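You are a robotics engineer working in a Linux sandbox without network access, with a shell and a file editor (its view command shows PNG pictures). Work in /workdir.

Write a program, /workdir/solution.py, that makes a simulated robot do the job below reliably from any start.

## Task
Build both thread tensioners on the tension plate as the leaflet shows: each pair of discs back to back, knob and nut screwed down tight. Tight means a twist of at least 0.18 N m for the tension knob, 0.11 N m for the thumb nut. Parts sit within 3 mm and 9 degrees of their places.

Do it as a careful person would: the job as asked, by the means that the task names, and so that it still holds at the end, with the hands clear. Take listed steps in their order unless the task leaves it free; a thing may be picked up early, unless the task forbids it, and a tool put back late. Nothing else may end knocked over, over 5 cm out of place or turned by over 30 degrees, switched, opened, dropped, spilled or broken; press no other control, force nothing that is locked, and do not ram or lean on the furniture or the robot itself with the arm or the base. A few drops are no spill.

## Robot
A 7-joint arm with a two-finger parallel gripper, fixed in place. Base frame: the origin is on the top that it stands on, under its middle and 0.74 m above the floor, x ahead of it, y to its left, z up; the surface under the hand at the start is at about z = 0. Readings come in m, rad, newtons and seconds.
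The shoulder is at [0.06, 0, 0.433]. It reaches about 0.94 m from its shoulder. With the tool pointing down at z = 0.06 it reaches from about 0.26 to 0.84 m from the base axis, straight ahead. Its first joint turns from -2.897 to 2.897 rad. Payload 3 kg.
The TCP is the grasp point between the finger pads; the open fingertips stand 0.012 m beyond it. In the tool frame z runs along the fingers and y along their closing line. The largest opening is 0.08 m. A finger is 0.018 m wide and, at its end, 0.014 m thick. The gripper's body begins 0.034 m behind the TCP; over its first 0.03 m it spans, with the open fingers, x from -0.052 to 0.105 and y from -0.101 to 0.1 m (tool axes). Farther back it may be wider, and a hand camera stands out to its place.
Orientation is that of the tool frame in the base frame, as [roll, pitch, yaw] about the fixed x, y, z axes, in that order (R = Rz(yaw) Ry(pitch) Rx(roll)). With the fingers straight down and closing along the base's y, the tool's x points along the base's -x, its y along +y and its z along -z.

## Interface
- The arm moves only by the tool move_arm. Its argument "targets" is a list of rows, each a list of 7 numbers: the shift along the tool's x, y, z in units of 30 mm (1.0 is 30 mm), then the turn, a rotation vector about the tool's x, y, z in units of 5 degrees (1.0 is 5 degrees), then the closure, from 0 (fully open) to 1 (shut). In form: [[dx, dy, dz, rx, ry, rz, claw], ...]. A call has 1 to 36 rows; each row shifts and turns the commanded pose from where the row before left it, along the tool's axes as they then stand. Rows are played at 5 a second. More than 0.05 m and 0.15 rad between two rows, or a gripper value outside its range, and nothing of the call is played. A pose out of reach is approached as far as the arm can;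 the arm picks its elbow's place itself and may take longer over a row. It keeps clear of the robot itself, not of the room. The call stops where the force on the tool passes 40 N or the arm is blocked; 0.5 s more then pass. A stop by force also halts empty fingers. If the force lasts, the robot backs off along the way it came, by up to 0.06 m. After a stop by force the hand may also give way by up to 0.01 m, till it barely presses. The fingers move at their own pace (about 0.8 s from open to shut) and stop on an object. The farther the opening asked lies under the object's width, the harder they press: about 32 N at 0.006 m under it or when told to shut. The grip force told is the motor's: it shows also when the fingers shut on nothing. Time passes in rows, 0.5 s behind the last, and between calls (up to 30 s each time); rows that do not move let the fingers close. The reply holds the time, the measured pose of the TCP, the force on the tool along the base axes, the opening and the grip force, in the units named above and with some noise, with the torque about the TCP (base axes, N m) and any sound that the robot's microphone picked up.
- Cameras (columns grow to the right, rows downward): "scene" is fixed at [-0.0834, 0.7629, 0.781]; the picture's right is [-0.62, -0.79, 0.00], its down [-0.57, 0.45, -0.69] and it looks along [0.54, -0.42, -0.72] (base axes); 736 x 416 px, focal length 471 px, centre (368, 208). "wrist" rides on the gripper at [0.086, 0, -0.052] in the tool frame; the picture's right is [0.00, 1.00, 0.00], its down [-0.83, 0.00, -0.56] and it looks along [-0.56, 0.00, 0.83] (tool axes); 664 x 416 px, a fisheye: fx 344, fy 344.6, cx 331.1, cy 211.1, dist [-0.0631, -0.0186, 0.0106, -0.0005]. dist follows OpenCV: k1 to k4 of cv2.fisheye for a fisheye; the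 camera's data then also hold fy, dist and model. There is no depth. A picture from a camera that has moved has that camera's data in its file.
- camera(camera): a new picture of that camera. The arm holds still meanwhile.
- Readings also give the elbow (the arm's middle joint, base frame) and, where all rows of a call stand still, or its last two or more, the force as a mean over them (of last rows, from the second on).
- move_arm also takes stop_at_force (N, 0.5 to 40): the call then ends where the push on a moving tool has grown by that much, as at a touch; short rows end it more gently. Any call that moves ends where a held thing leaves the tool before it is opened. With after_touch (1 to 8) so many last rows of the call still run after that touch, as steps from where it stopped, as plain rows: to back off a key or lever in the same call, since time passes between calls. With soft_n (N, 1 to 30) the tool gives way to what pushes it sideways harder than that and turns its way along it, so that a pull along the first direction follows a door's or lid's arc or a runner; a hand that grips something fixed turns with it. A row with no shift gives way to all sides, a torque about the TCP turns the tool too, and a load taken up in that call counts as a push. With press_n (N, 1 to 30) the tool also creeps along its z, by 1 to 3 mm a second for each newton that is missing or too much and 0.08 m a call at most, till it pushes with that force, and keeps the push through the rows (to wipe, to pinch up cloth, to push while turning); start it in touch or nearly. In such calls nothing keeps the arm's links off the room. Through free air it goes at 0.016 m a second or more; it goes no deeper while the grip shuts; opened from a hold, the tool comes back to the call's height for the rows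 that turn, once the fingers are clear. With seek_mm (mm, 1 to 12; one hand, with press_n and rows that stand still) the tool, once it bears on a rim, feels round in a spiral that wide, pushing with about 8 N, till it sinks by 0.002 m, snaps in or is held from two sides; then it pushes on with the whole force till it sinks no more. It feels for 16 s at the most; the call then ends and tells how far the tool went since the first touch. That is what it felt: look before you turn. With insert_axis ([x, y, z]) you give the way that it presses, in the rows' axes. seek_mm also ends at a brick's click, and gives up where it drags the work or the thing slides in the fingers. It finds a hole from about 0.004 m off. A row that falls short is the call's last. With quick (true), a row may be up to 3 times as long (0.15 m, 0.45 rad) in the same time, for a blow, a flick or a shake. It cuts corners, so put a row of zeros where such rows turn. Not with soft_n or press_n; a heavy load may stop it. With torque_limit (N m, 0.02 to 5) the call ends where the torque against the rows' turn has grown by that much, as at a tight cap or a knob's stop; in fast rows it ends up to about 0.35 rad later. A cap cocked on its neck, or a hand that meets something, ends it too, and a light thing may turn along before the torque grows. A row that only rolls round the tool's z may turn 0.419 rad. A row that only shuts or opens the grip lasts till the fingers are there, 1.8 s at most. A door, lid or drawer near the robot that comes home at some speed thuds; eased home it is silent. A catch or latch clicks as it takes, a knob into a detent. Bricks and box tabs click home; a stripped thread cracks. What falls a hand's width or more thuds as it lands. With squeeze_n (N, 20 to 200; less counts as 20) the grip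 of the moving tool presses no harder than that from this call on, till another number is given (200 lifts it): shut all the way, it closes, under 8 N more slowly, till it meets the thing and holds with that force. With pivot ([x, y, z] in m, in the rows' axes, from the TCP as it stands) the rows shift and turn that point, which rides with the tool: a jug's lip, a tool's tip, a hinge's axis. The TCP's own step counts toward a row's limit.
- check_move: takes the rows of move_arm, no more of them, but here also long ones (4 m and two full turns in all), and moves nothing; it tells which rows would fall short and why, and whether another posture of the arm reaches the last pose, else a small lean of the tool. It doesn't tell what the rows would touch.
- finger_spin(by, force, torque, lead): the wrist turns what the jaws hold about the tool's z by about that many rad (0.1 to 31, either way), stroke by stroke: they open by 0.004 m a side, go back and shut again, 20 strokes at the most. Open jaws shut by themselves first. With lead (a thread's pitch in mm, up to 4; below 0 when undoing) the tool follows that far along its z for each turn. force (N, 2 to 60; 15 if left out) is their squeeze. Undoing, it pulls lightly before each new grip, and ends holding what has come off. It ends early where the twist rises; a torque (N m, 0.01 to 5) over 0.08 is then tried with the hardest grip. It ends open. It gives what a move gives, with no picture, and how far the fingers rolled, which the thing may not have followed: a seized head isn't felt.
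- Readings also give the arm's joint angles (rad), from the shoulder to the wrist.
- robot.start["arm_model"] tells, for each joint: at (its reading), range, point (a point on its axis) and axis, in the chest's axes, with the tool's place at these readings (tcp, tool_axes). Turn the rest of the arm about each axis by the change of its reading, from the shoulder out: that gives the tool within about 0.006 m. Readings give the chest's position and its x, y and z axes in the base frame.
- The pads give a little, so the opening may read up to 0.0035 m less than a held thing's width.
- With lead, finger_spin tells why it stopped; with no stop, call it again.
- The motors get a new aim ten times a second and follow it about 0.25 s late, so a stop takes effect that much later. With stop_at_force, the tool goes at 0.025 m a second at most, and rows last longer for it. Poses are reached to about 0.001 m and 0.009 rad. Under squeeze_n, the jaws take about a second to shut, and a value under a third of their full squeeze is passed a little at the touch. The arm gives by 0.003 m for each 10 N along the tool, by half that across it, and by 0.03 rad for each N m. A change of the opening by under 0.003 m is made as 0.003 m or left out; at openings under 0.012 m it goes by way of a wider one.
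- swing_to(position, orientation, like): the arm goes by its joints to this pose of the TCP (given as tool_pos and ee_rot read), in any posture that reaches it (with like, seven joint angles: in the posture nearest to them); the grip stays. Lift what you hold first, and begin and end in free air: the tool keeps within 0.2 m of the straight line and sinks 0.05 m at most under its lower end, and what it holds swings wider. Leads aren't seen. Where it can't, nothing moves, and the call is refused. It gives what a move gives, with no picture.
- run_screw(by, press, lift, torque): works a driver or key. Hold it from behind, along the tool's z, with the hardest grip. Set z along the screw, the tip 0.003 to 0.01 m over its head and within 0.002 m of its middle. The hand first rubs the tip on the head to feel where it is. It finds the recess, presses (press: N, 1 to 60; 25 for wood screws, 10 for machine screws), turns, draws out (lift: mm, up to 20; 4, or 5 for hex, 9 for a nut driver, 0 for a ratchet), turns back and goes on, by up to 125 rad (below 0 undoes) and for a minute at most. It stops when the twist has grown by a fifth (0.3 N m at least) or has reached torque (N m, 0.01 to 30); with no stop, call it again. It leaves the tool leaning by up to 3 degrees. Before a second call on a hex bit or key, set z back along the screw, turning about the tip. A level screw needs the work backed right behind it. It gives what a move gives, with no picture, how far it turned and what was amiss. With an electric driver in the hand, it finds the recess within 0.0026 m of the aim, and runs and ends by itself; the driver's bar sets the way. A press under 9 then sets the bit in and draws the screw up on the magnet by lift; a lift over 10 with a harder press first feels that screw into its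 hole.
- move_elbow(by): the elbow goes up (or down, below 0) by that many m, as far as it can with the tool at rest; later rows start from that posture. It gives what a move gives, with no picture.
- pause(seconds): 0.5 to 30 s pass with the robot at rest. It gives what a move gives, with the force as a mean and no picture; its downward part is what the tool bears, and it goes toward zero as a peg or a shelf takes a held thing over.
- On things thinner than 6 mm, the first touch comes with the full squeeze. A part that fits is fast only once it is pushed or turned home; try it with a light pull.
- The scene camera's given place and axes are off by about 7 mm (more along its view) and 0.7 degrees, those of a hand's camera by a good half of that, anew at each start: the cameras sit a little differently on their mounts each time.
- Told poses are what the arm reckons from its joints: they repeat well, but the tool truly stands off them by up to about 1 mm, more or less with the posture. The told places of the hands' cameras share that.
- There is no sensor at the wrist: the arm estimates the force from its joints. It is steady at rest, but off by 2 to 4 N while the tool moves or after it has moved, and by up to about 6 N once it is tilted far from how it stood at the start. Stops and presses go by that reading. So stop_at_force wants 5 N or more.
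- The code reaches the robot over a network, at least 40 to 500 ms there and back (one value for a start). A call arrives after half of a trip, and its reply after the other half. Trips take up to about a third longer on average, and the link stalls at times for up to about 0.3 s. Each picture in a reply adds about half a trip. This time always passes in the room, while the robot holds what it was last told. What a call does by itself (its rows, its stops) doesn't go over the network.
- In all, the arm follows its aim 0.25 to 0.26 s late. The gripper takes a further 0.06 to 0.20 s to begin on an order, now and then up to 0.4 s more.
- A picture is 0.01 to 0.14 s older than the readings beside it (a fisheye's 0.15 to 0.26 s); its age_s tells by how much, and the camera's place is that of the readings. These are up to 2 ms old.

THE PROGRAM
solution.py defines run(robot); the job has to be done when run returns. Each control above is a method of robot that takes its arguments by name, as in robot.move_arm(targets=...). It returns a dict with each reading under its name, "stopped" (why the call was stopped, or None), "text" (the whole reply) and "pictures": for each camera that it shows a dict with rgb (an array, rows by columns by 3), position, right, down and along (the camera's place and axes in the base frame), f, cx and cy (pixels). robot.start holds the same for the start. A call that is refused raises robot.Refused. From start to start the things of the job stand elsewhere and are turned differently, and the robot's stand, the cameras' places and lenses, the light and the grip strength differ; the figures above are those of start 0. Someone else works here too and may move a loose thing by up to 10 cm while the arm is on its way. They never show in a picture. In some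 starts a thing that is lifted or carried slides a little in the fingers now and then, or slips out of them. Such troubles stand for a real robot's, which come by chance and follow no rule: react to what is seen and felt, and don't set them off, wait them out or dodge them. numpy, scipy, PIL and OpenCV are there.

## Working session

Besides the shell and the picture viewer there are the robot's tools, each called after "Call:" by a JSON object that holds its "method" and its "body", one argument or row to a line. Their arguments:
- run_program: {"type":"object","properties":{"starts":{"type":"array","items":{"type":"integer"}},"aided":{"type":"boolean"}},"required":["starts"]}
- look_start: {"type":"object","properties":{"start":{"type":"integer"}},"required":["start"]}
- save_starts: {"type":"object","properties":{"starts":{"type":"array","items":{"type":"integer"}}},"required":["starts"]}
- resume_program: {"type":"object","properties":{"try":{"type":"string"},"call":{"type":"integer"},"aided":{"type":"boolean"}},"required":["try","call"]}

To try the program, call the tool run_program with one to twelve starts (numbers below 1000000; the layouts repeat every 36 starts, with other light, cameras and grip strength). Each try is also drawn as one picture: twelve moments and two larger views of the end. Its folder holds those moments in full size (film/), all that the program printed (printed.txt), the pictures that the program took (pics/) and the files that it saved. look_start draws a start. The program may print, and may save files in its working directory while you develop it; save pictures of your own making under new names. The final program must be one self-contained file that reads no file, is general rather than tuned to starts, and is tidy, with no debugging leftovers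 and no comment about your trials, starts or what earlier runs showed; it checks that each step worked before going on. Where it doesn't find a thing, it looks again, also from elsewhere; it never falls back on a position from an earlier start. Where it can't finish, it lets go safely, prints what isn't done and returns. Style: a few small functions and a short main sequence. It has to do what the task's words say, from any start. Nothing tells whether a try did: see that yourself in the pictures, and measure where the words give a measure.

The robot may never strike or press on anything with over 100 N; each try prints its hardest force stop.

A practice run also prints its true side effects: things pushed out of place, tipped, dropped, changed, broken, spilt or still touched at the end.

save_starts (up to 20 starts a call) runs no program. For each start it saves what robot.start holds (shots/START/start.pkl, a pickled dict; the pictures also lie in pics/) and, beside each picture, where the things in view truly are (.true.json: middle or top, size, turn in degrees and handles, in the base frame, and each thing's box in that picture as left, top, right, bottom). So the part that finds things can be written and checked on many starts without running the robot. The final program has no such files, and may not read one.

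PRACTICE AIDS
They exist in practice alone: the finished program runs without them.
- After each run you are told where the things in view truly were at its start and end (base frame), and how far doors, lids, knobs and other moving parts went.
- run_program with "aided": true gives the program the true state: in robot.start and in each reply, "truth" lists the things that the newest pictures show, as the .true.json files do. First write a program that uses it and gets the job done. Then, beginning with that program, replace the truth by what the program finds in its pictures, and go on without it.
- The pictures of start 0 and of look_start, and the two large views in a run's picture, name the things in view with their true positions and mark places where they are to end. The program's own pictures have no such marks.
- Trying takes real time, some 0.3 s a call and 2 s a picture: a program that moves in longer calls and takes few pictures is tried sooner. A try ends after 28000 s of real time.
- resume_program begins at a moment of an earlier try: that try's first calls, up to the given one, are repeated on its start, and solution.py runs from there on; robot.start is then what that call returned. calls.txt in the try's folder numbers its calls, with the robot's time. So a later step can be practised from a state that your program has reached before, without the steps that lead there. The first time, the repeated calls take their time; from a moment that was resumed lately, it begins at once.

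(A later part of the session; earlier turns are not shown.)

```bash
cd /workdir; wc -l src/*.py; cat build.sh; cat src/a_geom.py src/b*.py
```

```text
  134 src/a_geom.py
  143 src/b_view.py
  126 src/c_find.py
  166 src/d_parts.py
  304 src/e_arm.py
   97 src/f_setup.py
   86 src/g_stock.py
  463 src/h_hand.py
 1519 total
#!/bin/bash
# usage: build.sh [extra dev files...]
cd /workdir; cat src/[a-z]_*.py "$@" > solution.py; python3 -m py_compile solution.py && wc -l solution.py
"""Builds the two thread tensioners on the tension plate in the leaflet's order."""
from collections import namedtuple
from contextlib import suppress
from functools import partial, reduce
from itertools import chain, product

import cv2
import numpy as np
from scipy.optimize import least_squares, minimize
from scipy.sparse.csgraph import shortest_path
from scipy.spatial.transform import Rotation

# ---------------------------------------------------------------- the kit and the robot (m, rad)

SHEET_Z, SHEET_HALF = 0.028, np.array([0.0847, 0.0378])
PLINTH_Z, PLINTH_HALF = 0.025, np.array([0.100, 0.048])
TABS_Z, TABS_HALF = 0.005, np.array([0.122, 0.012])
BOARD_Z, BOARD_HALF = 0.008, np.array([0.100, 0.065])
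LEAFLET_HALF, LEAFLET_TOP, LEAFLET_LEAN, STRUT_HALF = 0.21, 0.265, 0.136, 0.15
WALL_BEHIND_PLATE = 0.49

BOSS_Z, CHAMFER, GUIDE_TOP = 0.040, 0.0011, [-0.005, 0.026, 0.056]
PEG_SEAT, PEG_TOP, PEG_ROWS = 0.018, 0.024, ([-0.07, 0, 0.07], [-0.035, 0.035])
WOOD_HUE = np.array([0.2, -0.06])

# Lengths along a part's axis count from the middle of its band. The mouths are the ends of its bore.
# A hue is log(red / blue) and log(red * blue / green ** 2); wall tells how well the band's side shows.
Kind = namedtuple("Kind", "name radius band bottom top bore mouths hue wall ribs hub taper either_way pegged",
                  defaults=(1, None, 0, 0, False, False))
STEEL, BRASS, PALE = (0, 0), (1.14, -0.66), (0.05, -0.02)
FELT = Kind("felt washer", 0.0102, 0.005, -0.0025, 0.0025, 0.0047, (-0.0025, 0.0025), (0.85, 0.95), 0.8,
            either_way=True, pegged=True)
LARGE_DOME = Kind("lower large disc", 0.018, 0.003, -0.0015, 0.0045, 0.0047, (0.0025, 0.0045), STEEL, 0.15, pegged=True)
LARGE_DISH = Kind("upper large disc", 0.018, 0.003, -0.0045, 0.0015, 0.0047, (-0.0045, -0.0025), STEEL, 0.15, pegged=True)
SMALL_DOME = LARGE_DOME._replace(name="lower small disc", radius=0.013, bore=0.0037, hue=BRASS)
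SMALL_DISH = LARGE_DISH._replace(name="upper small disc", radius=0.013, bore=0.0037, hue=BRASS)
COLLAR = Kind("pressure collar", 0.0102, 0.010, -0.005, 0.005, 0.0047, (-0.005, 0.005), (-0.05, 0.03), 0.6,
              either_way=True, pegged=True)
LARGE_SPRING = Kind("large spring", 0.007, 0.015, -0.0075, 0.0075, 0.0053, (-0.0075, 0.0075), STEEL,
                    ribs="around", either_way=True)
SMALL_SPRING = Kind("small spring", 0.0055, 0.024, -0.012, 0.012, 0.004, (-0.012, 0.012), STEEL,
                    ribs="around", either_way=True)
RING = Kind("scale ring", 0.0168, 0.009, -0.0045, 0.0075, 0.0047, (-0.0045, 0.0075), PALE, 0.6, "along")
KNOB = Kind("tension knob", 0.015, 0.0136, -0.0144, 0.0076, 0.0045, (-0.0144,), (-0.06, -0.16), 0.9, "along", 0.009, 0.0012)
NUT = Kind("thumb nut", 0.0117, 0.010, -0.0127, 0.0053, 0.0035, (-0.0127,), PALE, 0.3, "along", 0.006)

# A post's lead is its thread's pitch in mm; its torque (N m) lies well above what the task calls tight.
Post = namedtuple("Post", "name along radius top boss_radius lead torque stack")
MAIN = Post("MAIN", 0.035, 0.0039, 0.0912, 0.0102, 1.25, 0.3,
            (FELT, LARGE_DOME, LARGE_DISH, COLLAR, LARGE_SPRING, RING, KNOB))
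PRE = Post("PRE", -0.045, 0.0029, 0.0742, 0.0072, 1.0, 0.18, (SMALL_DOME, SMALL_DISH, SMALL_SPRING, NUT))
KINDS = MAIN.stack + PRE.stack

UP = np.array([0.0, 0.0, 1.0])
SHOULDER = np.array([0.06, 0.0, 0.433])
UPPER_ARM, FOREARM, HAND = np.array([[0.0825, 0, 0.316], [-0.0825, 0, 0.384], [-0.088, 0, 0.207]])
JOINTS_LOW = np.array([-2.8, -1.68, -2.8, 0.65, -2.8, -0.53, -3.58])
JOINTS_HIGH = np.array([2.8, 1.68, 2.8, 3.01, 2.8, 3.05, 2.01])
WRIST_SWINGS = np.array([0, *np.outer([0.15, 0.35, 0.6, 0.9, 1.3, 1.8, 2.3], [1, -1]).flat])
FOREARM_BALLS = np.array([[0, 0, 0, 0.065], [0, 0.075, 0, 0.07], [0, 0.085, -0.07, 0.055],
                          [0, 0.065, -0.14, 0.055], [0, 0.015, -0.22, 0.075], [0, 0, -0.33, 0.07]])
ELBOW_BALLS = np.array([[0, -0.055, 0, 0.07], [0, 0.055, 0, 0.07]])
FINGERS_DOWN = np.diag([-1.0, 1.0, -1.0])
CAMERA_PLACE = np.array([0.0864, 0.0, -0.0519])
CAMERA_AXES = np.array([[0, 1, 0], [-0.8267, 0, -0.5626], [-0.5626, 0, 0.8267]]).T
OPEN = 0.08
PAD_HALF, PAD_THICK, PAD_START, PAD_END = 0.0085, 0.0093, -0.0057, 0.0096

FAIR, SURE = 0.31, 0.44                 # scores of a possible and of a certain match
FAIR_CHANGE, SURE_CHANGE = 0.08, 0.14   # the same for the change of tint that a newly mounted part makes
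HOVER, LEEWAY, CLEAR, TRIES = 0.037, 0.008, 0.0008, 8
HEADINGS = np.radians(np.arange(-180, 180, 15))
GRIP_PITCHES = np.radians([-105, -90, -75, -60, -45, -40, -36, -20, -10, 0, 10, 20, 30, 37, 44, 50, 70, 90, 105, 120])
FEELERS = 0.0013 * np.array([[0, 0, 0], [1, 0, 0], [-1, 0, 0], [0.5, 0.9, 0], [-0.5, 0.9, 0], [-0.5, -0.9, 0],
                             [0.5, -0.9, 0], [2, 0, 0], [-2, 0, 0], [3, 0, 0], [-3, 0, 0]])


class Trouble(Exception):
    """A step did not work."""


class Missing(Trouble):
    """A part is nowhere to be seen."""


# ---------------------------------------------------------------- geometry
# A pose is [x, y, z, heading, pitch, roll]. The hand camera looks along the heading, and a
# positive pitch raises it. A footing is [x, y, yaw] on the table.

def unit(v):
    return v / (np.linalg.norm(v, axis=-1, keepdims=True) + 1e-12)


def apart(a, b):
    return np.linalg.norm(a[..., :2] - b[..., :2], axis=-1)


def heading_of(v):
    return np.arctan2(v[1], v[0])


def axes_of(pose):
    return Rotation.from_euler("ZYX", np.asarray(pose)[..., 3:]).as_matrix() @ FINGERS_DOWN


def pose_from(place, axes):
    return np.r_[place, Rotation.from_matrix(axes @ FINGERS_DOWN).as_euler("ZYX")]


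def shifted(pose, shift):
    return pose + np.r_[shift, 0, 0, 0]


def to_world(footing, points):
    return Rotation.from_euler("z", footing[2]).apply(points) + [footing[0], footing[1], 0]


def to_local(footing, points):
    return (points - [footing[0], footing[1], 0]) @ Rotation.from_euler("z", footing[2]).as_matrix()


def box_distance(points, low, high):
    out = np.maximum(low - points, points - high)
    return np.linalg.norm(np.maximum(out, 0), axis=-1) + np.minimum(out.max(-1), 0)


def from_slab(footing, half, top, points):
    return box_distance(to_local(footing, points), [*-half, -1], [*half, top])


def lattice(*ranges):
    return np.stack(np.meshgrid(*ranges, indexing="ij"), -1).reshape(-1, len(ranges))


# ---------------------------------------------------------------- pictures

class View:
    """A picture with its camera. A hand picture also has the tool's pose and opening."""

    def __init__(self, picture, pose=None, width=OPEN, mount=np.zeros(6)):
        self.lens, self.pose, self.width, self.edges = picture, pose, width, None
        rgb = cv2.GaussianBlur(picture["rgb"].astype(np.float32), (0, 0), 0.7)
        r, g, b = np.moveaxis(np.log(rgb + 12), -1, 0)
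        self.tint = np.dstack([(r + g + b) / 3, r - b, r - 2 * g + b])
        self.rgb = rgb * (128 / max(np.median(rgb[40:280, 130:530]), 20))
        if pose is None:
            self.place = np.asarray(picture["position"])
            self.axes = np.c_[picture["right"], picture["down"], picture["along"]]
        else:
            self.tool = axes_of(pose)
            self.remount(mount)

    def remount(self, mount):
        """Puts the hand camera off its nominal place by a shift and a small turn."""
        self.place = self.pose[:3] + self.tool @ (CAMERA_PLACE + mount[:3])
        self.axes = self.tool @ CAMERA_AXES @ Rotation.from_rotvec(mount[3:]).as_matrix()
        return self

    def pixels(self, points):
        c, lens = (points - self.place) @ self.axes, self.lens
        off = np.hypot(c[..., 0], c[..., 1]) + 1e-12
        angle = np.minimum(np.arctan2(off, c[..., 2]), 1.5)
        if "dist" in lens:
            bend = angle * np.polyval([*lens["dist"][::-1], 1], angle ** 2) / off
        else:
            bend = np.tan(angle) / off
        focal = [lens["f"], lens.get("fy", lens["f"])]
        return c[..., :2] * bend[..., None] * focal + [lens["cx"], lens["cy"]]

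    def shows(self, points):
        """Whether points lie in the picture and are not behind the hand."""
        uv = self.pixels(points)
        inside = ((uv > 4) & (uv < np.array(self.rgb.shape[1::-1]) - 5)).all(-1)
        if self.pose is None:
            return inside
        inside &= np.linalg.norm(uv - [self.lens["cx"], self.lens["cy"]], axis=-1) < 0.95 * self.lens["f"]
        eye = (self.place - self.pose[:3]) @ self.tool
        rays = (points - self.place) @ self.tool + 1e-9
        half = self.width / 2
        boxes = [([-0.03, -0.105, -0.1], [0.03, 0.105, -0.030])]
        for s in (-1, 1):
            boxes.append(([-0.0095, s * (half - 0.001), -0.011], [0.0095, s * (half + 0.016), 0.0105]))
            boxes.append(([-0.012, s * (half + 0.004), -0.04], [0.012, s * (half + 0.029), -0.005]))
        for a, b in boxes:
            near, far = (a - eye) / rays, (b - eye) / rays
            enter, leave = np.minimum(near, far).max(-1), np.maximum(near, far).min(-1)
            inside &= (enter > leave) | (enter > 1) | (leave < 0)
        return inside


def sample(image, uv):
    """The image's values at pixel places of any shape."""
    flat = uv.reshape(-1, 2).astype(np.float32)
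    block = np.pad(flat, ((0, -len(flat) % 1024), (0, 0))).reshape(-1, 1024, 2)
    values = cv2.remap(image, block, None, cv2.INTER_LINEAR, borderMode=cv2.BORDER_REPLICATE)
    return values.reshape(-1, *image.shape[2:])[:len(flat)].reshape(uv.shape[:-1] + image.shape[2:])


# An outline is an array of rows [point, direction] along the edges that a thing shows.

def line(a, b, count):
    a, b = np.asarray(a, float), np.asarray(b, float)
    steps = np.linspace(0, 1, count + 2)[1:-1, None]
    return np.c_[a + steps * (b - a), np.tile(unit(b - a), (count, 1))]


def arc(centre, u, v, angles):
    cos, sin = np.cos(angles)[:, None], np.sin(angles)[:, None]
    return np.c_[centre + cos * u + sin * v, unit(cos * v - sin * u)]


def cylinder(eye, foot, head, radius, count=12, taper=0):
    """The two flanks, the front of the far rim, and the back and the front of the near rim."""
    far, near = radius, radius - taper
    if (eye - (foot + head) / 2) @ (head - foot) < 0:
        foot, head, far, near = head, foot, near, far
    axis = unit(head - foot)
    out = eye - head - (eye - head) @ axis * axis
    u = unit(out)
    v = np.cross(axis, u)
    span = np.arccos(min(radius / np.linalg.norm(out), 0.99))
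    front = np.linspace(-span, span, count + 2)[1:-1]
    back = np.linspace(span, 2 * np.pi - span, count + 2)[1:-1]
    rows = int(np.clip(count * np.linalg.norm(head - foot) / radius / 3, 1, count))
    flanks = [line(foot + far * side, head + near * side, rows)
              for side in (np.cos(span) * u + s * np.sin(span) * v for s in (-1, 1))]
    return [np.vstack(flanks), arc(foot, far * u, far * v, front),
            arc(head, near * u, near * v, back), arc(head, near * u, near * v, front)]


def drawn(view, outline):
    """An outline's pixels and its normals in the picture."""
    uv = view.pixels(outline[:, :3])
    along = unit(view.pixels(outline[:, :3] + 1e-4 * outline[:, 3:]) - uv)
    return uv, along[:, ::-1] * [-1, 1]


def nearest_edges(view, outline, reach):
    """The strongest edge within reach pixels of each outline point: place, normal and weight."""
    uv, normal = drawn(view, outline)
    steps = np.arange(-reach - 1, reach + 1.01, 0.5)
    across = uv[:, None] + normal[:, None] * steps[:, None]
    along = normal[:, None, ::-1] * [-1, 1]
    profile = np.mean([sample(view.rgb, across + k * along) for k in (-1.5, 0, 1.5)], 0)
    slope = np.linalg.norm(profile[:, 2:] - profile[:, :-2], axis=2)
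    i, j = np.arange(len(uv)), slope[:, 1:-1].argmax(1) + 1
    before, peak, after = slope[i, j - 1], slope[i, j], slope[i, j + 1]
    offset = steps[j + 1] + 0.25 * np.clip((after - before) / (2 * peak - before - after + 1e-6), -1, 1)
    weight = np.minimum(peak / 10, 1) * (peak >= np.maximum(before, after))
    return uv + normal * offset[:, None], normal, weight


def fit_edges(views, model, guess, spread, reaches):
    """Fits the numbers behind model(view, numbers) -> (outline, weights) to the pictures' edges.

    The guess counts as a measurement with the given spread. Also gives the share of edges met.
    """
    numbers = guess = np.array(guess, float)

    def misses(x):
        gaps = [((view.pixels(outline[:, :3]) - uv) * normal).sum(1) * weight
                for view, (uv, normal, weight) in zip(views, edges) for outline in [model(view, x)[0]]]
        return np.concatenate([*gaps, (x - guess) / spread])

    for reach in reaches:
        edges, wanted = [], 1e-6
        for view in views:
            outline, weight = model(view, numbers)
            uv, normal, strength = nearest_edges(view, outline, reach)
            edges.append((uv, normal, strength * weight))
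            wanted += np.sum(weight)
        fit = least_squares(misses, numbers, loss="cauchy", f_scale=reach / 3, x_scale=spread, max_nfev=8)
        numbers = fit.x
    weights = np.concatenate([e[2] for e in edges])
    return numbers, weights @ (abs(fit.fun[:len(weights)]) < 1.2 * weights) / wanted
```

```bash
cd /workdir; cat src/e_arm.py src/f_setup.py src/g_stock.py
```

```text
# ---------------------------------------------------------------- the room around the arm

def link_frames(joints):
    """The places and axes of the tool, the forearm's end and the elbow, for rows of joint angles."""
    upper = Rotation.from_euler("ZYZ", joints[:, :3])
    fore = upper * Rotation.from_euler("Y", joints[:, 3:4])
    wrist = fore * Rotation.from_euler("Z", joints[:, 4:5])
    knuckle = wrist * Rotation.from_euler("Y", joints[:, 5:6])
    tool = knuckle * Rotation.from_euler("Z", joints[:, 6:])
    elbow = SHOULDER + upper.apply(UPPER_ARM)
    end = elbow + fore.apply(FOREARM)
    return (end + knuckle.apply(HAND), tool.as_matrix()), (end, wrist.as_matrix()), (elbow, fore.as_matrix())


def postures(poses):
    """Elbow-up joint angles for each pose, with the wrist swung to many sides; nan if out of range."""
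    swing = np.tile(WRIST_SWINGS, len(poses))[:, None]
    poses = np.repeat(poses, len(WRIST_SWINGS), 0)
    tool = axes_of(poses)
    z, out = tool[:, :, 2], poses[:, :3] - SHOULDER
    x = unit(np.cross(np.cross(UP, out - HAND[2] * z), z))
    x = np.cos(swing) * x + np.sin(swing) * np.cross(z, x)
    knuckle = Rotation.from_matrix(np.stack([x, np.cross(z, x), z], -1))
    wx, wy, wz = (knuckle.inv().apply(out) - HAND).T
    a, b = np.linalg.norm([UPPER_ARM, FOREARM], axis=1)
    side = np.sign(np.cos(swing[:, 0]))
    with np.errstate(invalid="ignore"):
        q4 = np.arccos((wx ** 2 + wy ** 2 + wz ** 2 - a * a - b * b) / (2 * a * b))
        q4 += np.arcsin(UPPER_ARM[0] / a) - np.arcsin(FOREARM[0] / b)
        along = FOREARM[2] + UPPER_ARM[0] * np.sin(q4) + UPPER_ARM[2] * np.cos(q4)
        q6 = -np.arctan2(wx, wz) - side * np.arccos(along / np.hypot(wx, wz))
    q5 = np.arctan2(wy, -wx * np.cos(q6) - wz * np.sin(q6))
    q7 = np.arctan2(-(tool[:, :, 1] * x).sum(1), (tool[:, :, 0] * x).sum(1))
    upper = (knuckle * Rotation.from_euler("YZY", -np.nan_to_num(np.c_[q6, q5, q4], nan=1))).as_matrix()
    lean = np.sign(-upper[:, 2, 0])
    joints = np.c_[np.arctan2(lean * upper[:, 1, 2], lean * upper[:, 0, 2]), lean * np.arccos(upper[:, 2, 2]),
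                   np.arctan2(lean * upper[:, 2, 1], -lean * upper[:, 2, 0]), q4, q5, q6, q7]
    joints = JOINTS_LOW + (joints - JOINTS_LOW) % (2 * np.pi)
    joints[~(joints < JOINTS_HIGH).all(1)] = np.nan
    return joints.reshape(-1, len(WRIST_SWINGS), 7)


def hand_balls(opening):
    """Balls [x, y, z, radius] in the tool's axes that stand for the fingers, hand and cameras."""
    half = opening / 2
    finger = np.vstack([lattice(np.linspace(-0.0092, 0.0092, 5), half + np.linspace(0, 0.014, 5), [0.012, -0.006], [0]),
                        [0, half + 0.016, -0.026, 0.012]])
    return np.vstack([finger, finger * [1, -1, 1, 1],
                      lattice([-0.009, 0.009], np.linspace(-0.09, 0.09, 13), [-0.047], [0.013]),
                      lattice([0], np.linspace(-0.078, 0.078, 7), [-0.078], [0.028]),
                      lattice([-0.046], [-0.018, 0, 0.018], [-0.05, -0.07, -0.09], [0.008]),
                      [[-0.032, 0, -0.062, 0.02], [0.095, 0, -0.063, 0.027], [0.06, 0, -0.085, 0.02]],
                      [[0, 0, -0.13, 0.052], [-0.065, 0, -0.125, 0.035], [0, 0, -0.18, 0.06], [0, 0, -0.24, 0.06]]])


def bulk(part):
    """Upright cylinders [x, y, top, radius] that enclose a part."""
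    kind, top = part.kind, part.centre[2] + reach_down(part.kind, -part.axis)
    return [[*(part.centre + along * part.axis)[:2], top, kind.radius + 0.001]
            for along in ((0.7 * kind.bottom, 0, 0.7 * kind.top) if part.axis[2] < 0.999 else (0,))]


class Room:
    """What is known to stand on the table."""

    def __init__(self):
        self.plate = self.leaflet = None
        self.rise, self.boards, self.eased = 0, [], False
        self.loose, self.mounted, self.last_seen = {}, {}, {}

    def tip(self, post):
        return to_world(self.plate, [post.along, 0, post.top + self.rise])

    def slabs(self):
        """The plate with its tabs and the peg boards, as (footing, half sizes, top)."""
        plate = [(SHEET_HALF, SHEET_Z), (PLINTH_HALF, PLINTH_Z), (TABS_HALF, TABS_Z)] * (self.plate is not None)
        return [(self.plate, *slab) for slab in plate] + [(board, BOARD_HALF + 0.0015, BOARD_Z) for board in self.boards]

    def floor(self, points):
        """The height of the surface under points."""
        return np.max([top * (from_slab(footing, half, 1, points) < 0) for footing, half, top in self.slabs()], 0)

    def from_tall(self, points, underside=0.07):
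        """The distance from the robot's stand, the leaflet and the wall."""
        stand = box_distance(points, [-0.21, -0.135, underside], [0.145, 0.213, 0.1])
        column = np.maximum(np.linalg.norm(points[..., :2] - [0.04, 0], axis=-1) - 0.098, points[..., 2] - 0.3)
        if self.leaflet is None:
            return np.minimum(column, points[..., 2] - LEAFLET_TOP)
        local = to_local(self.leaflet, points)
        ahead = local @ unit(np.array([0, -LEAFLET_TOP, LEAFLET_LEAN]))
        hollow = np.minimum.reduce([-ahead - 0.006, local[..., 2] - 0.02, abs(local[..., 0]) - STRUT_HALF])
        around = box_distance(local, [-LEAFLET_HALF, 0, -1], [LEAFLET_HALF, 0.2, LEAFLET_TOP])
        leaflet = np.maximum.reduce([ahead, hollow, around])
        return np.minimum.reduce([stand, column, leaflet - 0.008, WALL_BEHIND_PLATE - to_local(self.plate, points)[..., 1]])

    def from_floor(self, points):
        return np.minimum.reduce([points[..., 2]] + [from_slab(*slab, points) for slab in self.slabs()])

    def uprights(self):
        """Cylinders [x, y, top, radius] for the thread guide and the posts with all that is on them."""
        rows = [[*to_world(self.plate, GUIDE_TOP), 0.006]] + [bulk(part) for part in self.mounted.values()]
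        for post in (MAIN, PRE):
            rows += [[*self.tip(post), post.radius - 0.001], [*self.tip(post)[:2], BOSS_Z, post.boss_radius]]
        return np.vstack(rows)

    def from_things(self, points, pegs=True, least_score=-1):
        """The distance from the parts, pegs, posts and the thread guide."""
        if self.plate is None:
            return points[..., 2]
        things = [self.uprights()] + [bulk(part) for part in self.loose.values() if part.score > least_score]
        for board in self.boards * pegs:
            things += [[*peg, 0.006] for peg in to_world(board, lattice(*PEG_ROWS, [PEG_TOP]))]
        distance = np.full(points.shape[:-1], 1.0)
        low = points[..., 2] < 0.16
        px, py, pz = points[low].T
        distance[low] = reduce(np.minimum, (np.maximum(np.sqrt((px - x) ** 2 + (py - y) ** 2) - radius, pz - top)
                                            for x, y, top, radius in np.vstack(things)))
        return distance

    def clearance(self, places, axes, balls):
        """For each placing of the balls, their least gap to what is known here."""
        points = places[:, None] + balls[:, :3] @ axes.swapaxes(1, 2)
        distance = np.minimum.reduce([self.from_tall(points), self.from_floor(points), self.from_things(points)])
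        return (distance - balls[:, 3]).min(1)

    def forearm_clearance(self, joints):
        _, wrist, elbow = link_frames(joints)
        return np.minimum(self.clearance(*wrist, FOREARM_BALLS), self.clearance(*elbow, ELBOW_BALLS))

    def in_sight(self, eyes, points):
        """Whether the stand, the leaflet and the plate with its posts leave the lines of sight free."""
        free, rays = True, eyes - points
        for share in np.linspace(0.15, 0.9, 11) ** 2:
            way = points + share * rays
            free = free & (self.from_tall(way, 0) > 0.002) & (from_slab(self.plate, PLINTH_HALF, PLINTH_Z, way) > 0)
        (px, py, pz), (dx, dy, dz) = np.moveaxis(points, -1, 0), np.moveaxis(rays + 1e-9, -1, 0)
        for x, y, top, radius in self.uprights():
            share = np.clip(((x - px) * dx + (y - py) * dy) / (dx * dx + dy * dy), 0, np.maximum((top - pz) / dz, 0))
            free &= np.hypot(px + share * dx - x, py + share * dy - y) > radius + 0.002
        return free


# ---------------------------------------------------------------- moving

def refuges(joints):
    """Postures back along the tool and above it, some of them upright and in the middle of the arm's reach."""
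    (place,), (axes,) = link_frames(joints[None])[0]
    pose, out = pose_from(place, axes), place[:2] - SHOULDER[:2]
    middle = SHOULDER[:2] + unit(out) * np.clip(np.linalg.norm(out), 0.34, 0.66)
    poses = [shifted(pose, -0.08 * axes[:, 2]), shifted(pose, 0.07 * np.r_[unit(middle - place[:2]), 1])]
    for height in np.unique(np.maximum([0.14, 0.22, 0.34], place[2])):
        poses += [np.r_[place[:2], height, pose[3:]], np.r_[middle, height, pose[3], 0, 0]]
    return [choices[np.nanargmin(abs(choices - joints).sum(1))]
            for choices in postures(np.array(poses)) if not np.isnan(choices).all()]


class Arm:
    """The robot's controls in poses, kept clear of the room."""

    def __init__(self, robot):
        self.robot, self.state, self.room = robot, robot.start, Room()
        self.opening, self.hold, self.way, self.unreached = OPEN, None, None, []
        self.mount, self.white, self.lookout = np.zeros(6), np.zeros(2), None

    @property
    def pose(self):
        return pose_from(self.state["tool_pos"], Rotation.from_euler("xyz", self.state["ee_rot"]).as_matrix())

    @property
    def joints(self):
        return np.array(self.state["joint angles"])

    def rows(self, by, step=0.04, rest=0):
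        count, claw = int(np.linalg.norm(by) / step) + 1, 1 - self.opening / OPEN
        row = np.r_[by @ axes_of(self.pose) / count / 0.03, 0, 0, 0, claw].tolist()
        return [row] * count + [[0] * 6 + row[6:]] * rest

    def can_shift(self, by):
        return "would fall short" not in self.robot.check_move(targets=self.rows(by, 0.015))

    def shift(self, by, step=0.02, rest=0, touch=None):
        """Moves the tool in a straight line. With touch (N), tells whether that push ended the move."""
        options = {"stop_at_force": touch} if touch else {}
        self.state = self.robot.move_arm(targets=self.rows(by, step, rest), **options)
        if self.state["stopped"] and not touch:
            raise Trouble(self.state["stopped"])
        return bool(self.state["stopped"])

    def settle(self, place, within=0.0003):
        """Takes out what is left of the error in the tool's place."""
        for _ in range(5):
            error = place - self.pose[:3]
            if np.linalg.norm(error * [1, 1, 0.4]) < within:
                break
            self.shift(error)

    def jaws(self, opening):
        """Sets the opening (0 shuts) and gives the width reached."""
        self.opening = min(opening, OPEN)
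        self.shift(np.zeros(3), rest=1)
        return self.state["width"]

    def gaps(self, joints):
        """For each posture, the least gap between the hand or forearm and the room."""
        balls = hand_balls(self.state["width"])
        if self.hold:
            balls = np.vstack([balls, [*self.hold.centre, max(self.hold.kind.radius, -self.hold.kind.bottom)]])
        return np.minimum(self.room.forearm_clearance(joints), self.room.clearance(*link_frames(joints)[0], balls))

    def ranked(self, poses, costs, gap, balls):
        """The poses that are in reach and leave the gap, as (index, joints), the cheapest first."""
        gaps = self.room.clearance(poses[:, :3], axes_of(poses), balls)
        free, costs = np.flatnonzero(gaps > gap), costs + 0.002 / np.maximum(gaps - min(gap - CLEAR, 0), CLEAR)
        if not len(free):
            return []
        joints = postures(poses[free])
        good = ~np.isnan(joints[..., 0])
        strain = np.full(good.shape, np.inf)
        if good.any():
            q = joints[good]
            slack = np.minimum(q - JOINTS_LOW, JOINTS_HIGH - q).min(1)
            room = self.room.forearm_clearance(q)
            strain[good] = (0.3 * abs(q[:, 2]) + 0.15 * abs(q[:, 4]) ** 3 + 0.04 * abs(q - self.joints).max(1)
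                            + 2 * np.maximum(0.15 - slack, 0) + 10 * np.maximum(0.03 - room, 0)
                            + np.where(room > 0.005, 0, np.inf))
        total = costs[free] + strain.min(1)
        return [(free[i], joints[i, strain[i].argmin()]) for i in np.argsort(total) if np.isfinite(total[i])]

    def swing_time(self, start, end, margin):
        """A measure of how long the swing between two postures takes; inf if it is not clear."""
        path = np.linspace(start, end, int(abs(end - start) @ [25, 25, 15, 15, 8, 8, 6]) + 3)
        places = link_frames(path)[0][0]
        stray = np.linalg.norm(places - np.linspace(places[0], places[-1], len(path)), axis=1).max()
        sag = places[[0, -1], 2].min() - places[:, 2].min()
        clear = stray < 0.17 and sag < 0.035 and self.gaps(path).min() > margin
        return 1 + abs(end - start).max() if clear else np.inf

    def swing(self, joints):
        """Swings to a posture, or shifts there if the robot will not swing; tells whether it could."""
        (place,), (axes,) = link_frames(joints[None])[0]
        try:
            self.state = self.robot.swing_to(position=place.tolist(), like=joints.tolist(),
                                             orientation=Rotation.from_matrix(axes).as_euler("xyz").tolist())
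        except self.robot.Refused:
            straight = abs(axes - axes_of(self.pose)).max() < 0.02 and abs(joints - self.joints)[4] < 1
            if not (straight and self.can_shift(place - self.pose[:3])):
                return False
            self.shift(place - self.pose[:3], 0.015)
        if self.state["stopped"]:
            raise Trouble(self.state["stopped"])
        return True

    def go(self, goal):
        """Goes to a posture clear of the room, by a detour if need be; tells whether there was a way."""
        stops, at = [self.joints, goal], 0
        now, then = self.gaps(np.array(stops))
        margin = min(0.015, now - 0.003, max(then - 0.003, 0))
        if np.isfinite(self.swing_time(*stops, margin)) and self.swing(goal):
            return True
        here, there = refuges(self.joints), refuges(goal)
        stops += here + there + [(here[-1] + there[-1]) / 2]
        axes = link_frames(np.array(stops))[0][1]
        turning = abs(axes[:, None] - axes).max((2, 3)) > 0.02
        times = np.array([[self.swing_time(a, b, margin) if i < j else np.inf for j, b in enumerate(stops)]
                          for i, a in enumerate(stops)])
        for _ in range(14):
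            onward = shortest_path(times, directed=False, indices=1, return_predecessors=True)[1][at]
            if onward < 0:
                break
            if self.swing(stops[onward]):
                at = onward
            else:
                refused = np.isin(range(len(stops)), [at, onward])
                times += 10 * turning * (refused[:, None] | refused)
                times[np.outer(refused, refused)] = np.inf
        return at == 1

    def picture(self):
        self.state = self.robot.pause(seconds=0.5)
        picture = self.robot.camera(camera="wrist")["pictures"]["wrist"]
        return View(picture, self.pose, self.state["width"], self.mount)

    def look_at(self, point, distance, headings=None, elevation=1.3):
        """A picture of the point from about that distance and elevation, near one of the headings."""
        if self.opening < OPEN:
            self.jaws(OPEN)
        heading, pitch, aside, scale = lattice(HEADINGS, [0, 0.3, 0.6], [-0.3, 0, 0.15], [1, 1.25, 1.6]).T
        poses = np.c_[np.zeros((len(pitch), 3)), heading, pitch, 0 * pitch]
        axes = axes_of(poses)
        rays = np.einsum("nij,nj->ni", axes @ CAMERA_AXES, np.c_[0 * aside, np.sin(aside), np.cos(aside)])
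        eyes = point - rays * distance * scale[:, None]
        poses[:, :3] = eyes - axes @ CAMERA_PLACE
        costs = abs(np.arcsin(-rays[:, 2]) - elevation) + 0.5 * abs(aside) + 0.3 * pitch + scale
        if headings is not None:
            costs += 0.7 * np.arccos(np.cos(heading[:, None] - headings).max(1))
        if self.room.leaflet is not None:
            around = lattice([-0.008, 0.008], [-0.008, 0.008], [-0.008]) + point
            costs += 3 * np.mean(~self.room.in_sight(eyes[:, None], around), 1) + 3 * ~self.room.in_sight(eyes, point)
        for _, joints in self.ranked(poses, costs, 0.018, hand_balls(OPEN))[:12]:
            if self.go(joints):
                return self.picture()
        raise Trouble("there is no clear way to look there")


# ---------------------------------------------------------------- getting to know the place

def plate_outline(view, plate, rise, with_posts):
    pieces, eye = [rectangle(SHEET_HALF, SHEET_Z)], to_local(plate, view.place)
    for post in (MAIN, PRE)[:2 * with_posts]:
        foot, neck, tip = (np.array([post.along, 0, z]) for z in (SHEET_Z, BOSS_Z, post.top - CHAMFER))
        pieces += cylinder(eye, foot, neck, post.boss_radius)[:2] + cylinder(eye, neck, tip, post.radius)[::2]
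    return placed_outline(plate, np.vstack(pieces) + [0, 0, rise, 0, 0, 0])


def pads_outline(view):
    """The edges of the dark finger pads."""
    pieces = []
    for side in (-1, 1):
        inner, outer = side * (view.width / 2 + 0.0015), side * (view.width / 2 + PAD_THICK)
        corners = [[PAD_HALF, inner, PAD_END], [PAD_HALF, outer, PAD_END], [PAD_HALF, outer, PAD_START],
                   [-PAD_HALF, outer, PAD_START], [-PAD_HALF, inner, PAD_START]]
        pieces += [line(corners[i], corners[i + 1], 8) for i in (0, 1, 3)]
    outline = np.vstack(pieces)
    return np.c_[outline[:, :3] @ view.tool.T + view.pose[:3], outline[:, 3:] @ view.tool.T]


def face_leaflet(arm, leaflet):
    return arm.look_at(np.r_[leaflet[:2], 0], 0.45, [leaflet[2] + np.pi / 2])


def find_plate(arm):
    """Finds the plate and the leaflet roughly, from high up."""
    scene = View(arm.robot.camera(camera="scene")["pictures"]["scene"])
    guesses = [footing for _, footing in plate_guesses(scene, [0.35, 0], 0.6, 0.006)]
    for guess in guesses + [0.55 * np.array([np.cos(a), np.sin(a)]) for a in (0, 0.6, 1.2, -0.6, -1.2)]:
        with suppress(Trouble):
            view = arm.look_at(np.r_[guess[:2], SHEET_Z], 0.38, elevation=1.45)
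            score, plate = plate_guesses(view, guess, 0.3, 0.003)[0]
            if score > 0.6:
                leaflet = find_leaflet([scene, view], plate)
                views = [view, face_leaflet(arm, leaflet)]
                arm.room.leaflet = leaflet = find_leaflet([scene, *views], plate)
                arm.room.plate = plate + [0, 0, np.pi * (np.cos(leaflet[2] - plate[2]) < 0)]
                return views
    raise Trouble("the tension plate is not to be seen")


def measure_plate(arm):
    """Measures the plate's place, and with it how the hand camera sits, from several sides."""
    room, far_views = arm.room, find_plate(arm)
    centre = to_world(room.plate, [0, 0, BOSS_Z])
    outward = np.arctan2(centre[1], centre[0] - SHOULDER[0])
    views = [arm.look_at(centre, 0.16, [outward + twist], elevation)
             for twist, elevation in ((-1.5, 1.0), (-0.4, 1.5), (0.7, 1.0), (1.8, 1.3), (2.9, 1.0))]
    for view in views:
        view.pads = pads_outline(view)

    def model(view, numbers, with_posts):
        view.remount(numbers[:6])
        outline = plate_outline(view, numbers[6:9], numbers[9], with_posts)
        return np.vstack([outline, view.pads]), np.r_[view.shows(outline[:, :3]), np.ones(len(view.pads))]

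    numbers = np.r_[arm.mount, room.plate, 0]
    spread = np.array([0.004] * 3 + [0.007] * 3 + [0.01, 0.01, 0.05, 0.001])
    for with_posts, reaches in ((False, (24, 16, 10, 6, 4)), (True, (3, 2, 2))):
        numbers, share = fit_edges(views, partial(model, with_posts=with_posts), numbers, spread, reaches)
    if share < 0.6:
        raise Trouble("the plate could not be measured")
    arm.mount, room.plate, room.rise = numbers[:6], numbers[6:9], numbers[9]
    room.leaflet = refit_leaflet([view.remount(arm.mount) for view in far_views + views], room.leaflet)
    sheet = to_world(room.plate, lattice(np.linspace(-0.08, 0.08, 20), np.linspace(-0.033, 0.033, 9), [SHEET_Z]))
    arm.white = np.median(np.vstack([sample(view.tint, view.pixels(sheet))[view.shows(sheet), 1:] for view in views]), 0)


def well_seen(view, room, points):
    seen = view.shows(points) & (unit(view.place - points)[..., 2] > 0.6)
    seen[seen] = room.in_sight(view.place, points[seen])
    return seen


def overview(arm):
    """Pictures that together show the table around the plate about twice over."""
    room, views = arm.room, []
    points = to_world(room.plate, lattice(np.arange(-0.45, 0.46, 0.03), np.arange(-0.27, 0.22, 0.03), [0.03]))
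    points = points[(apart(points, SHOULDER) < 0.9) & (room.from_tall(points, 0) > 0.015)]
    near = np.exp(-(apart(points[:, None], points) / 0.12) ** 2)
    need = np.ones(len(points))
    for _ in range(15):
        gain = need * (near @ need) / (1 + apart(points, arm.pose))
        if gain.max() < 0.4:
            break
        need *= 1 - 0.7 * near[gain.argmax()] ** 4
        with suppress(Trouble):
            views.append(arm.look_at(points[gain.argmax()], 0.28 if gain.max() > 3 else 0.2))
            need[np.all([well_seen(views[-1], room, points + aside)
                         for aside in lattice([-0.01, 0.01], [-0.01, 0.01], [0])], 0)] *= 0.15
    if not views:
        raise Trouble("there is no clear way to look around")
    return views


# ---------------------------------------------------------------- keeping track of the parts

def strangeness(views, room, grid):
    """How much the colour at each place of a grid differs from that around it, long edges left out."""
    total = 1e-9
    for view in views:
        seen = well_seen(view, room, grid)
        tint = (sample(view.tint, view.pixels(grid)) - [4, 0, 0]) * [30, 100, 100]
        tint = np.clip(tint + 110, 0, 255).astype(np.uint8)
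        weight = seen / np.linalg.norm(view.place - grid, axis=-1) ** 6
        total += np.dstack([tint - cv2.medianBlur(tint, 31).astype(float), seen]) * weight[..., None]
    off = cv2.GaussianBlur(total[..., :3] / total[..., 3:], (0, 0), 1.5)
    off[..., 1] -= np.clip(off[..., 1], 0, 40)
    strength = np.linalg.norm(off, axis=-1).astype(np.float32)
    strokes = [cv2.line(np.zeros((31, 31), np.uint8), (k, 0), (30 - k, 30), 1) for k in range(0, 31, 3)]
    return strength - np.max([cv2.morphologyEx(strength, cv2.MORPH_OPEN, np.ascontiguousarray(kernel))
                              for stroke in strokes for kernel in (stroke, stroke.T)], 0)


def strange_spots(views, room):
    """Spots where a part may lie, the most striking first."""
    grid = floor_grid(room.plate, 0.56, 0.002, 0.012)[:, 110:-110]
    plinth = from_slab(room.plate, PLINTH_HALF, 1, grid)
    for board in room.boards:
        grid[from_slab(board, BOARD_HALF, 1, grid) < 0, 2] = PEG_SEAT
    grid[plinth < 0, 2] = SHEET_Z + 0.004
    cluttered = (plinth < 0.003) | (from_slab(room.plate, TABS_HALF, 1, grid) < 0.003) | (room.from_tall(grid) < 0.008)
    strength = strangeness(views, room, grid) * np.where(cluttered, 0.3, 1) * (apart(grid, SHOULDER) < 0.92)
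    return grid[strength > 4][np.argsort(-strength[strength > 4])]


def inspect(arm, spot, kinds, pairs):
    """What lies at a spot, judged from a pair of close pictures, and from more if it lies oddly."""
    def shown(view):
        around = spot + lattice([-0.02, 0.02], [-0.02, 0.02], [0])
        return view.shows(around).all() and arm.room.in_sight(view.place, around).all()

    views = next((pair for at, pair in pairs if apart(at, spot) < 0.045 and all(map(shown, pair))
                  or apart(at, spot) < 0.02), None)
    if views is None:
        first = arm.look_at(spot, 0.14, elevation=1.2)
        views = [first, arm.look_at(spot, 0.14, first.pose[3] + np.array([1.5, -1.5]), 0.95)]
        pairs.append((spot, views))
    part = identify(views, arm.white, kinds, spot, arm.room)
    if part.score > FAIR and (part.axis[2] < 0.999 or part.score < SURE):
        ends = heading_of(part.axis) + np.array([[0.4], [0.4 + np.pi]])
        views = views + [arm.look_at(part.centre, 0.13, heading, 0.85) for heading in ends]
        part = identify(views, arm.white, kinds, part.centre, arm.room)
    return part._replace(views=views)


def sift(arm, spots, wanted, patience):
    """Inspects the spots in turn, until the wanted kinds are found or so many spots have shown nothing sure."""
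    room, pairs = arm.room, []
    while patience:
        sure = [part for part in room.loose.values() if part.score > SURE] + list(room.mounted.values())
        for part in sure:
            spots = spots[apart(spots, part.centre) > part.kind.radius + 0.009]
        kinds = [kind for kind in KINDS if all(kind is not part.kind for part in sure)]
        if not len(spots) or not set(wanted) & set(kinds):
            return
        patience -= 1
        with suppress(Trouble):
            part = inspect(arm, spots[0], kinds, pairs)
            rivals = [other for other in room.loose.values() if other.kind is part.kind
                      or apart(other.centre, part.centre) < 0.8 * max(other.kind.radius, part.kind.radius)]
            if part.score > max([FAIR] + [other.score for other in rivals]):
                for other in rivals:
                    del room.loose[other.kind]
                room.loose[part.kind] = part
                patience += part.score > SURE
        spots = spots[apart(spots, spots[0]) > 0.015]


def search(arm, wanted):
    """Looks for the wanted kinds where they were last seen, then surveys the table ever more patiently."""
    room = arm.room
    sift(arm, np.reshape([room.last_seen[kind] for kind in wanted if kind in room.last_seen], (-1, 3)), wanted, 1)
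    for patience in (8, 14, 25):
        if all(kind in room.loose for kind in wanted):
            return
        views = overview(arm)
        room.boards = find_boards(views, room.plate)
        sift(arm, strange_spots(views, room), wanted, patience)
```

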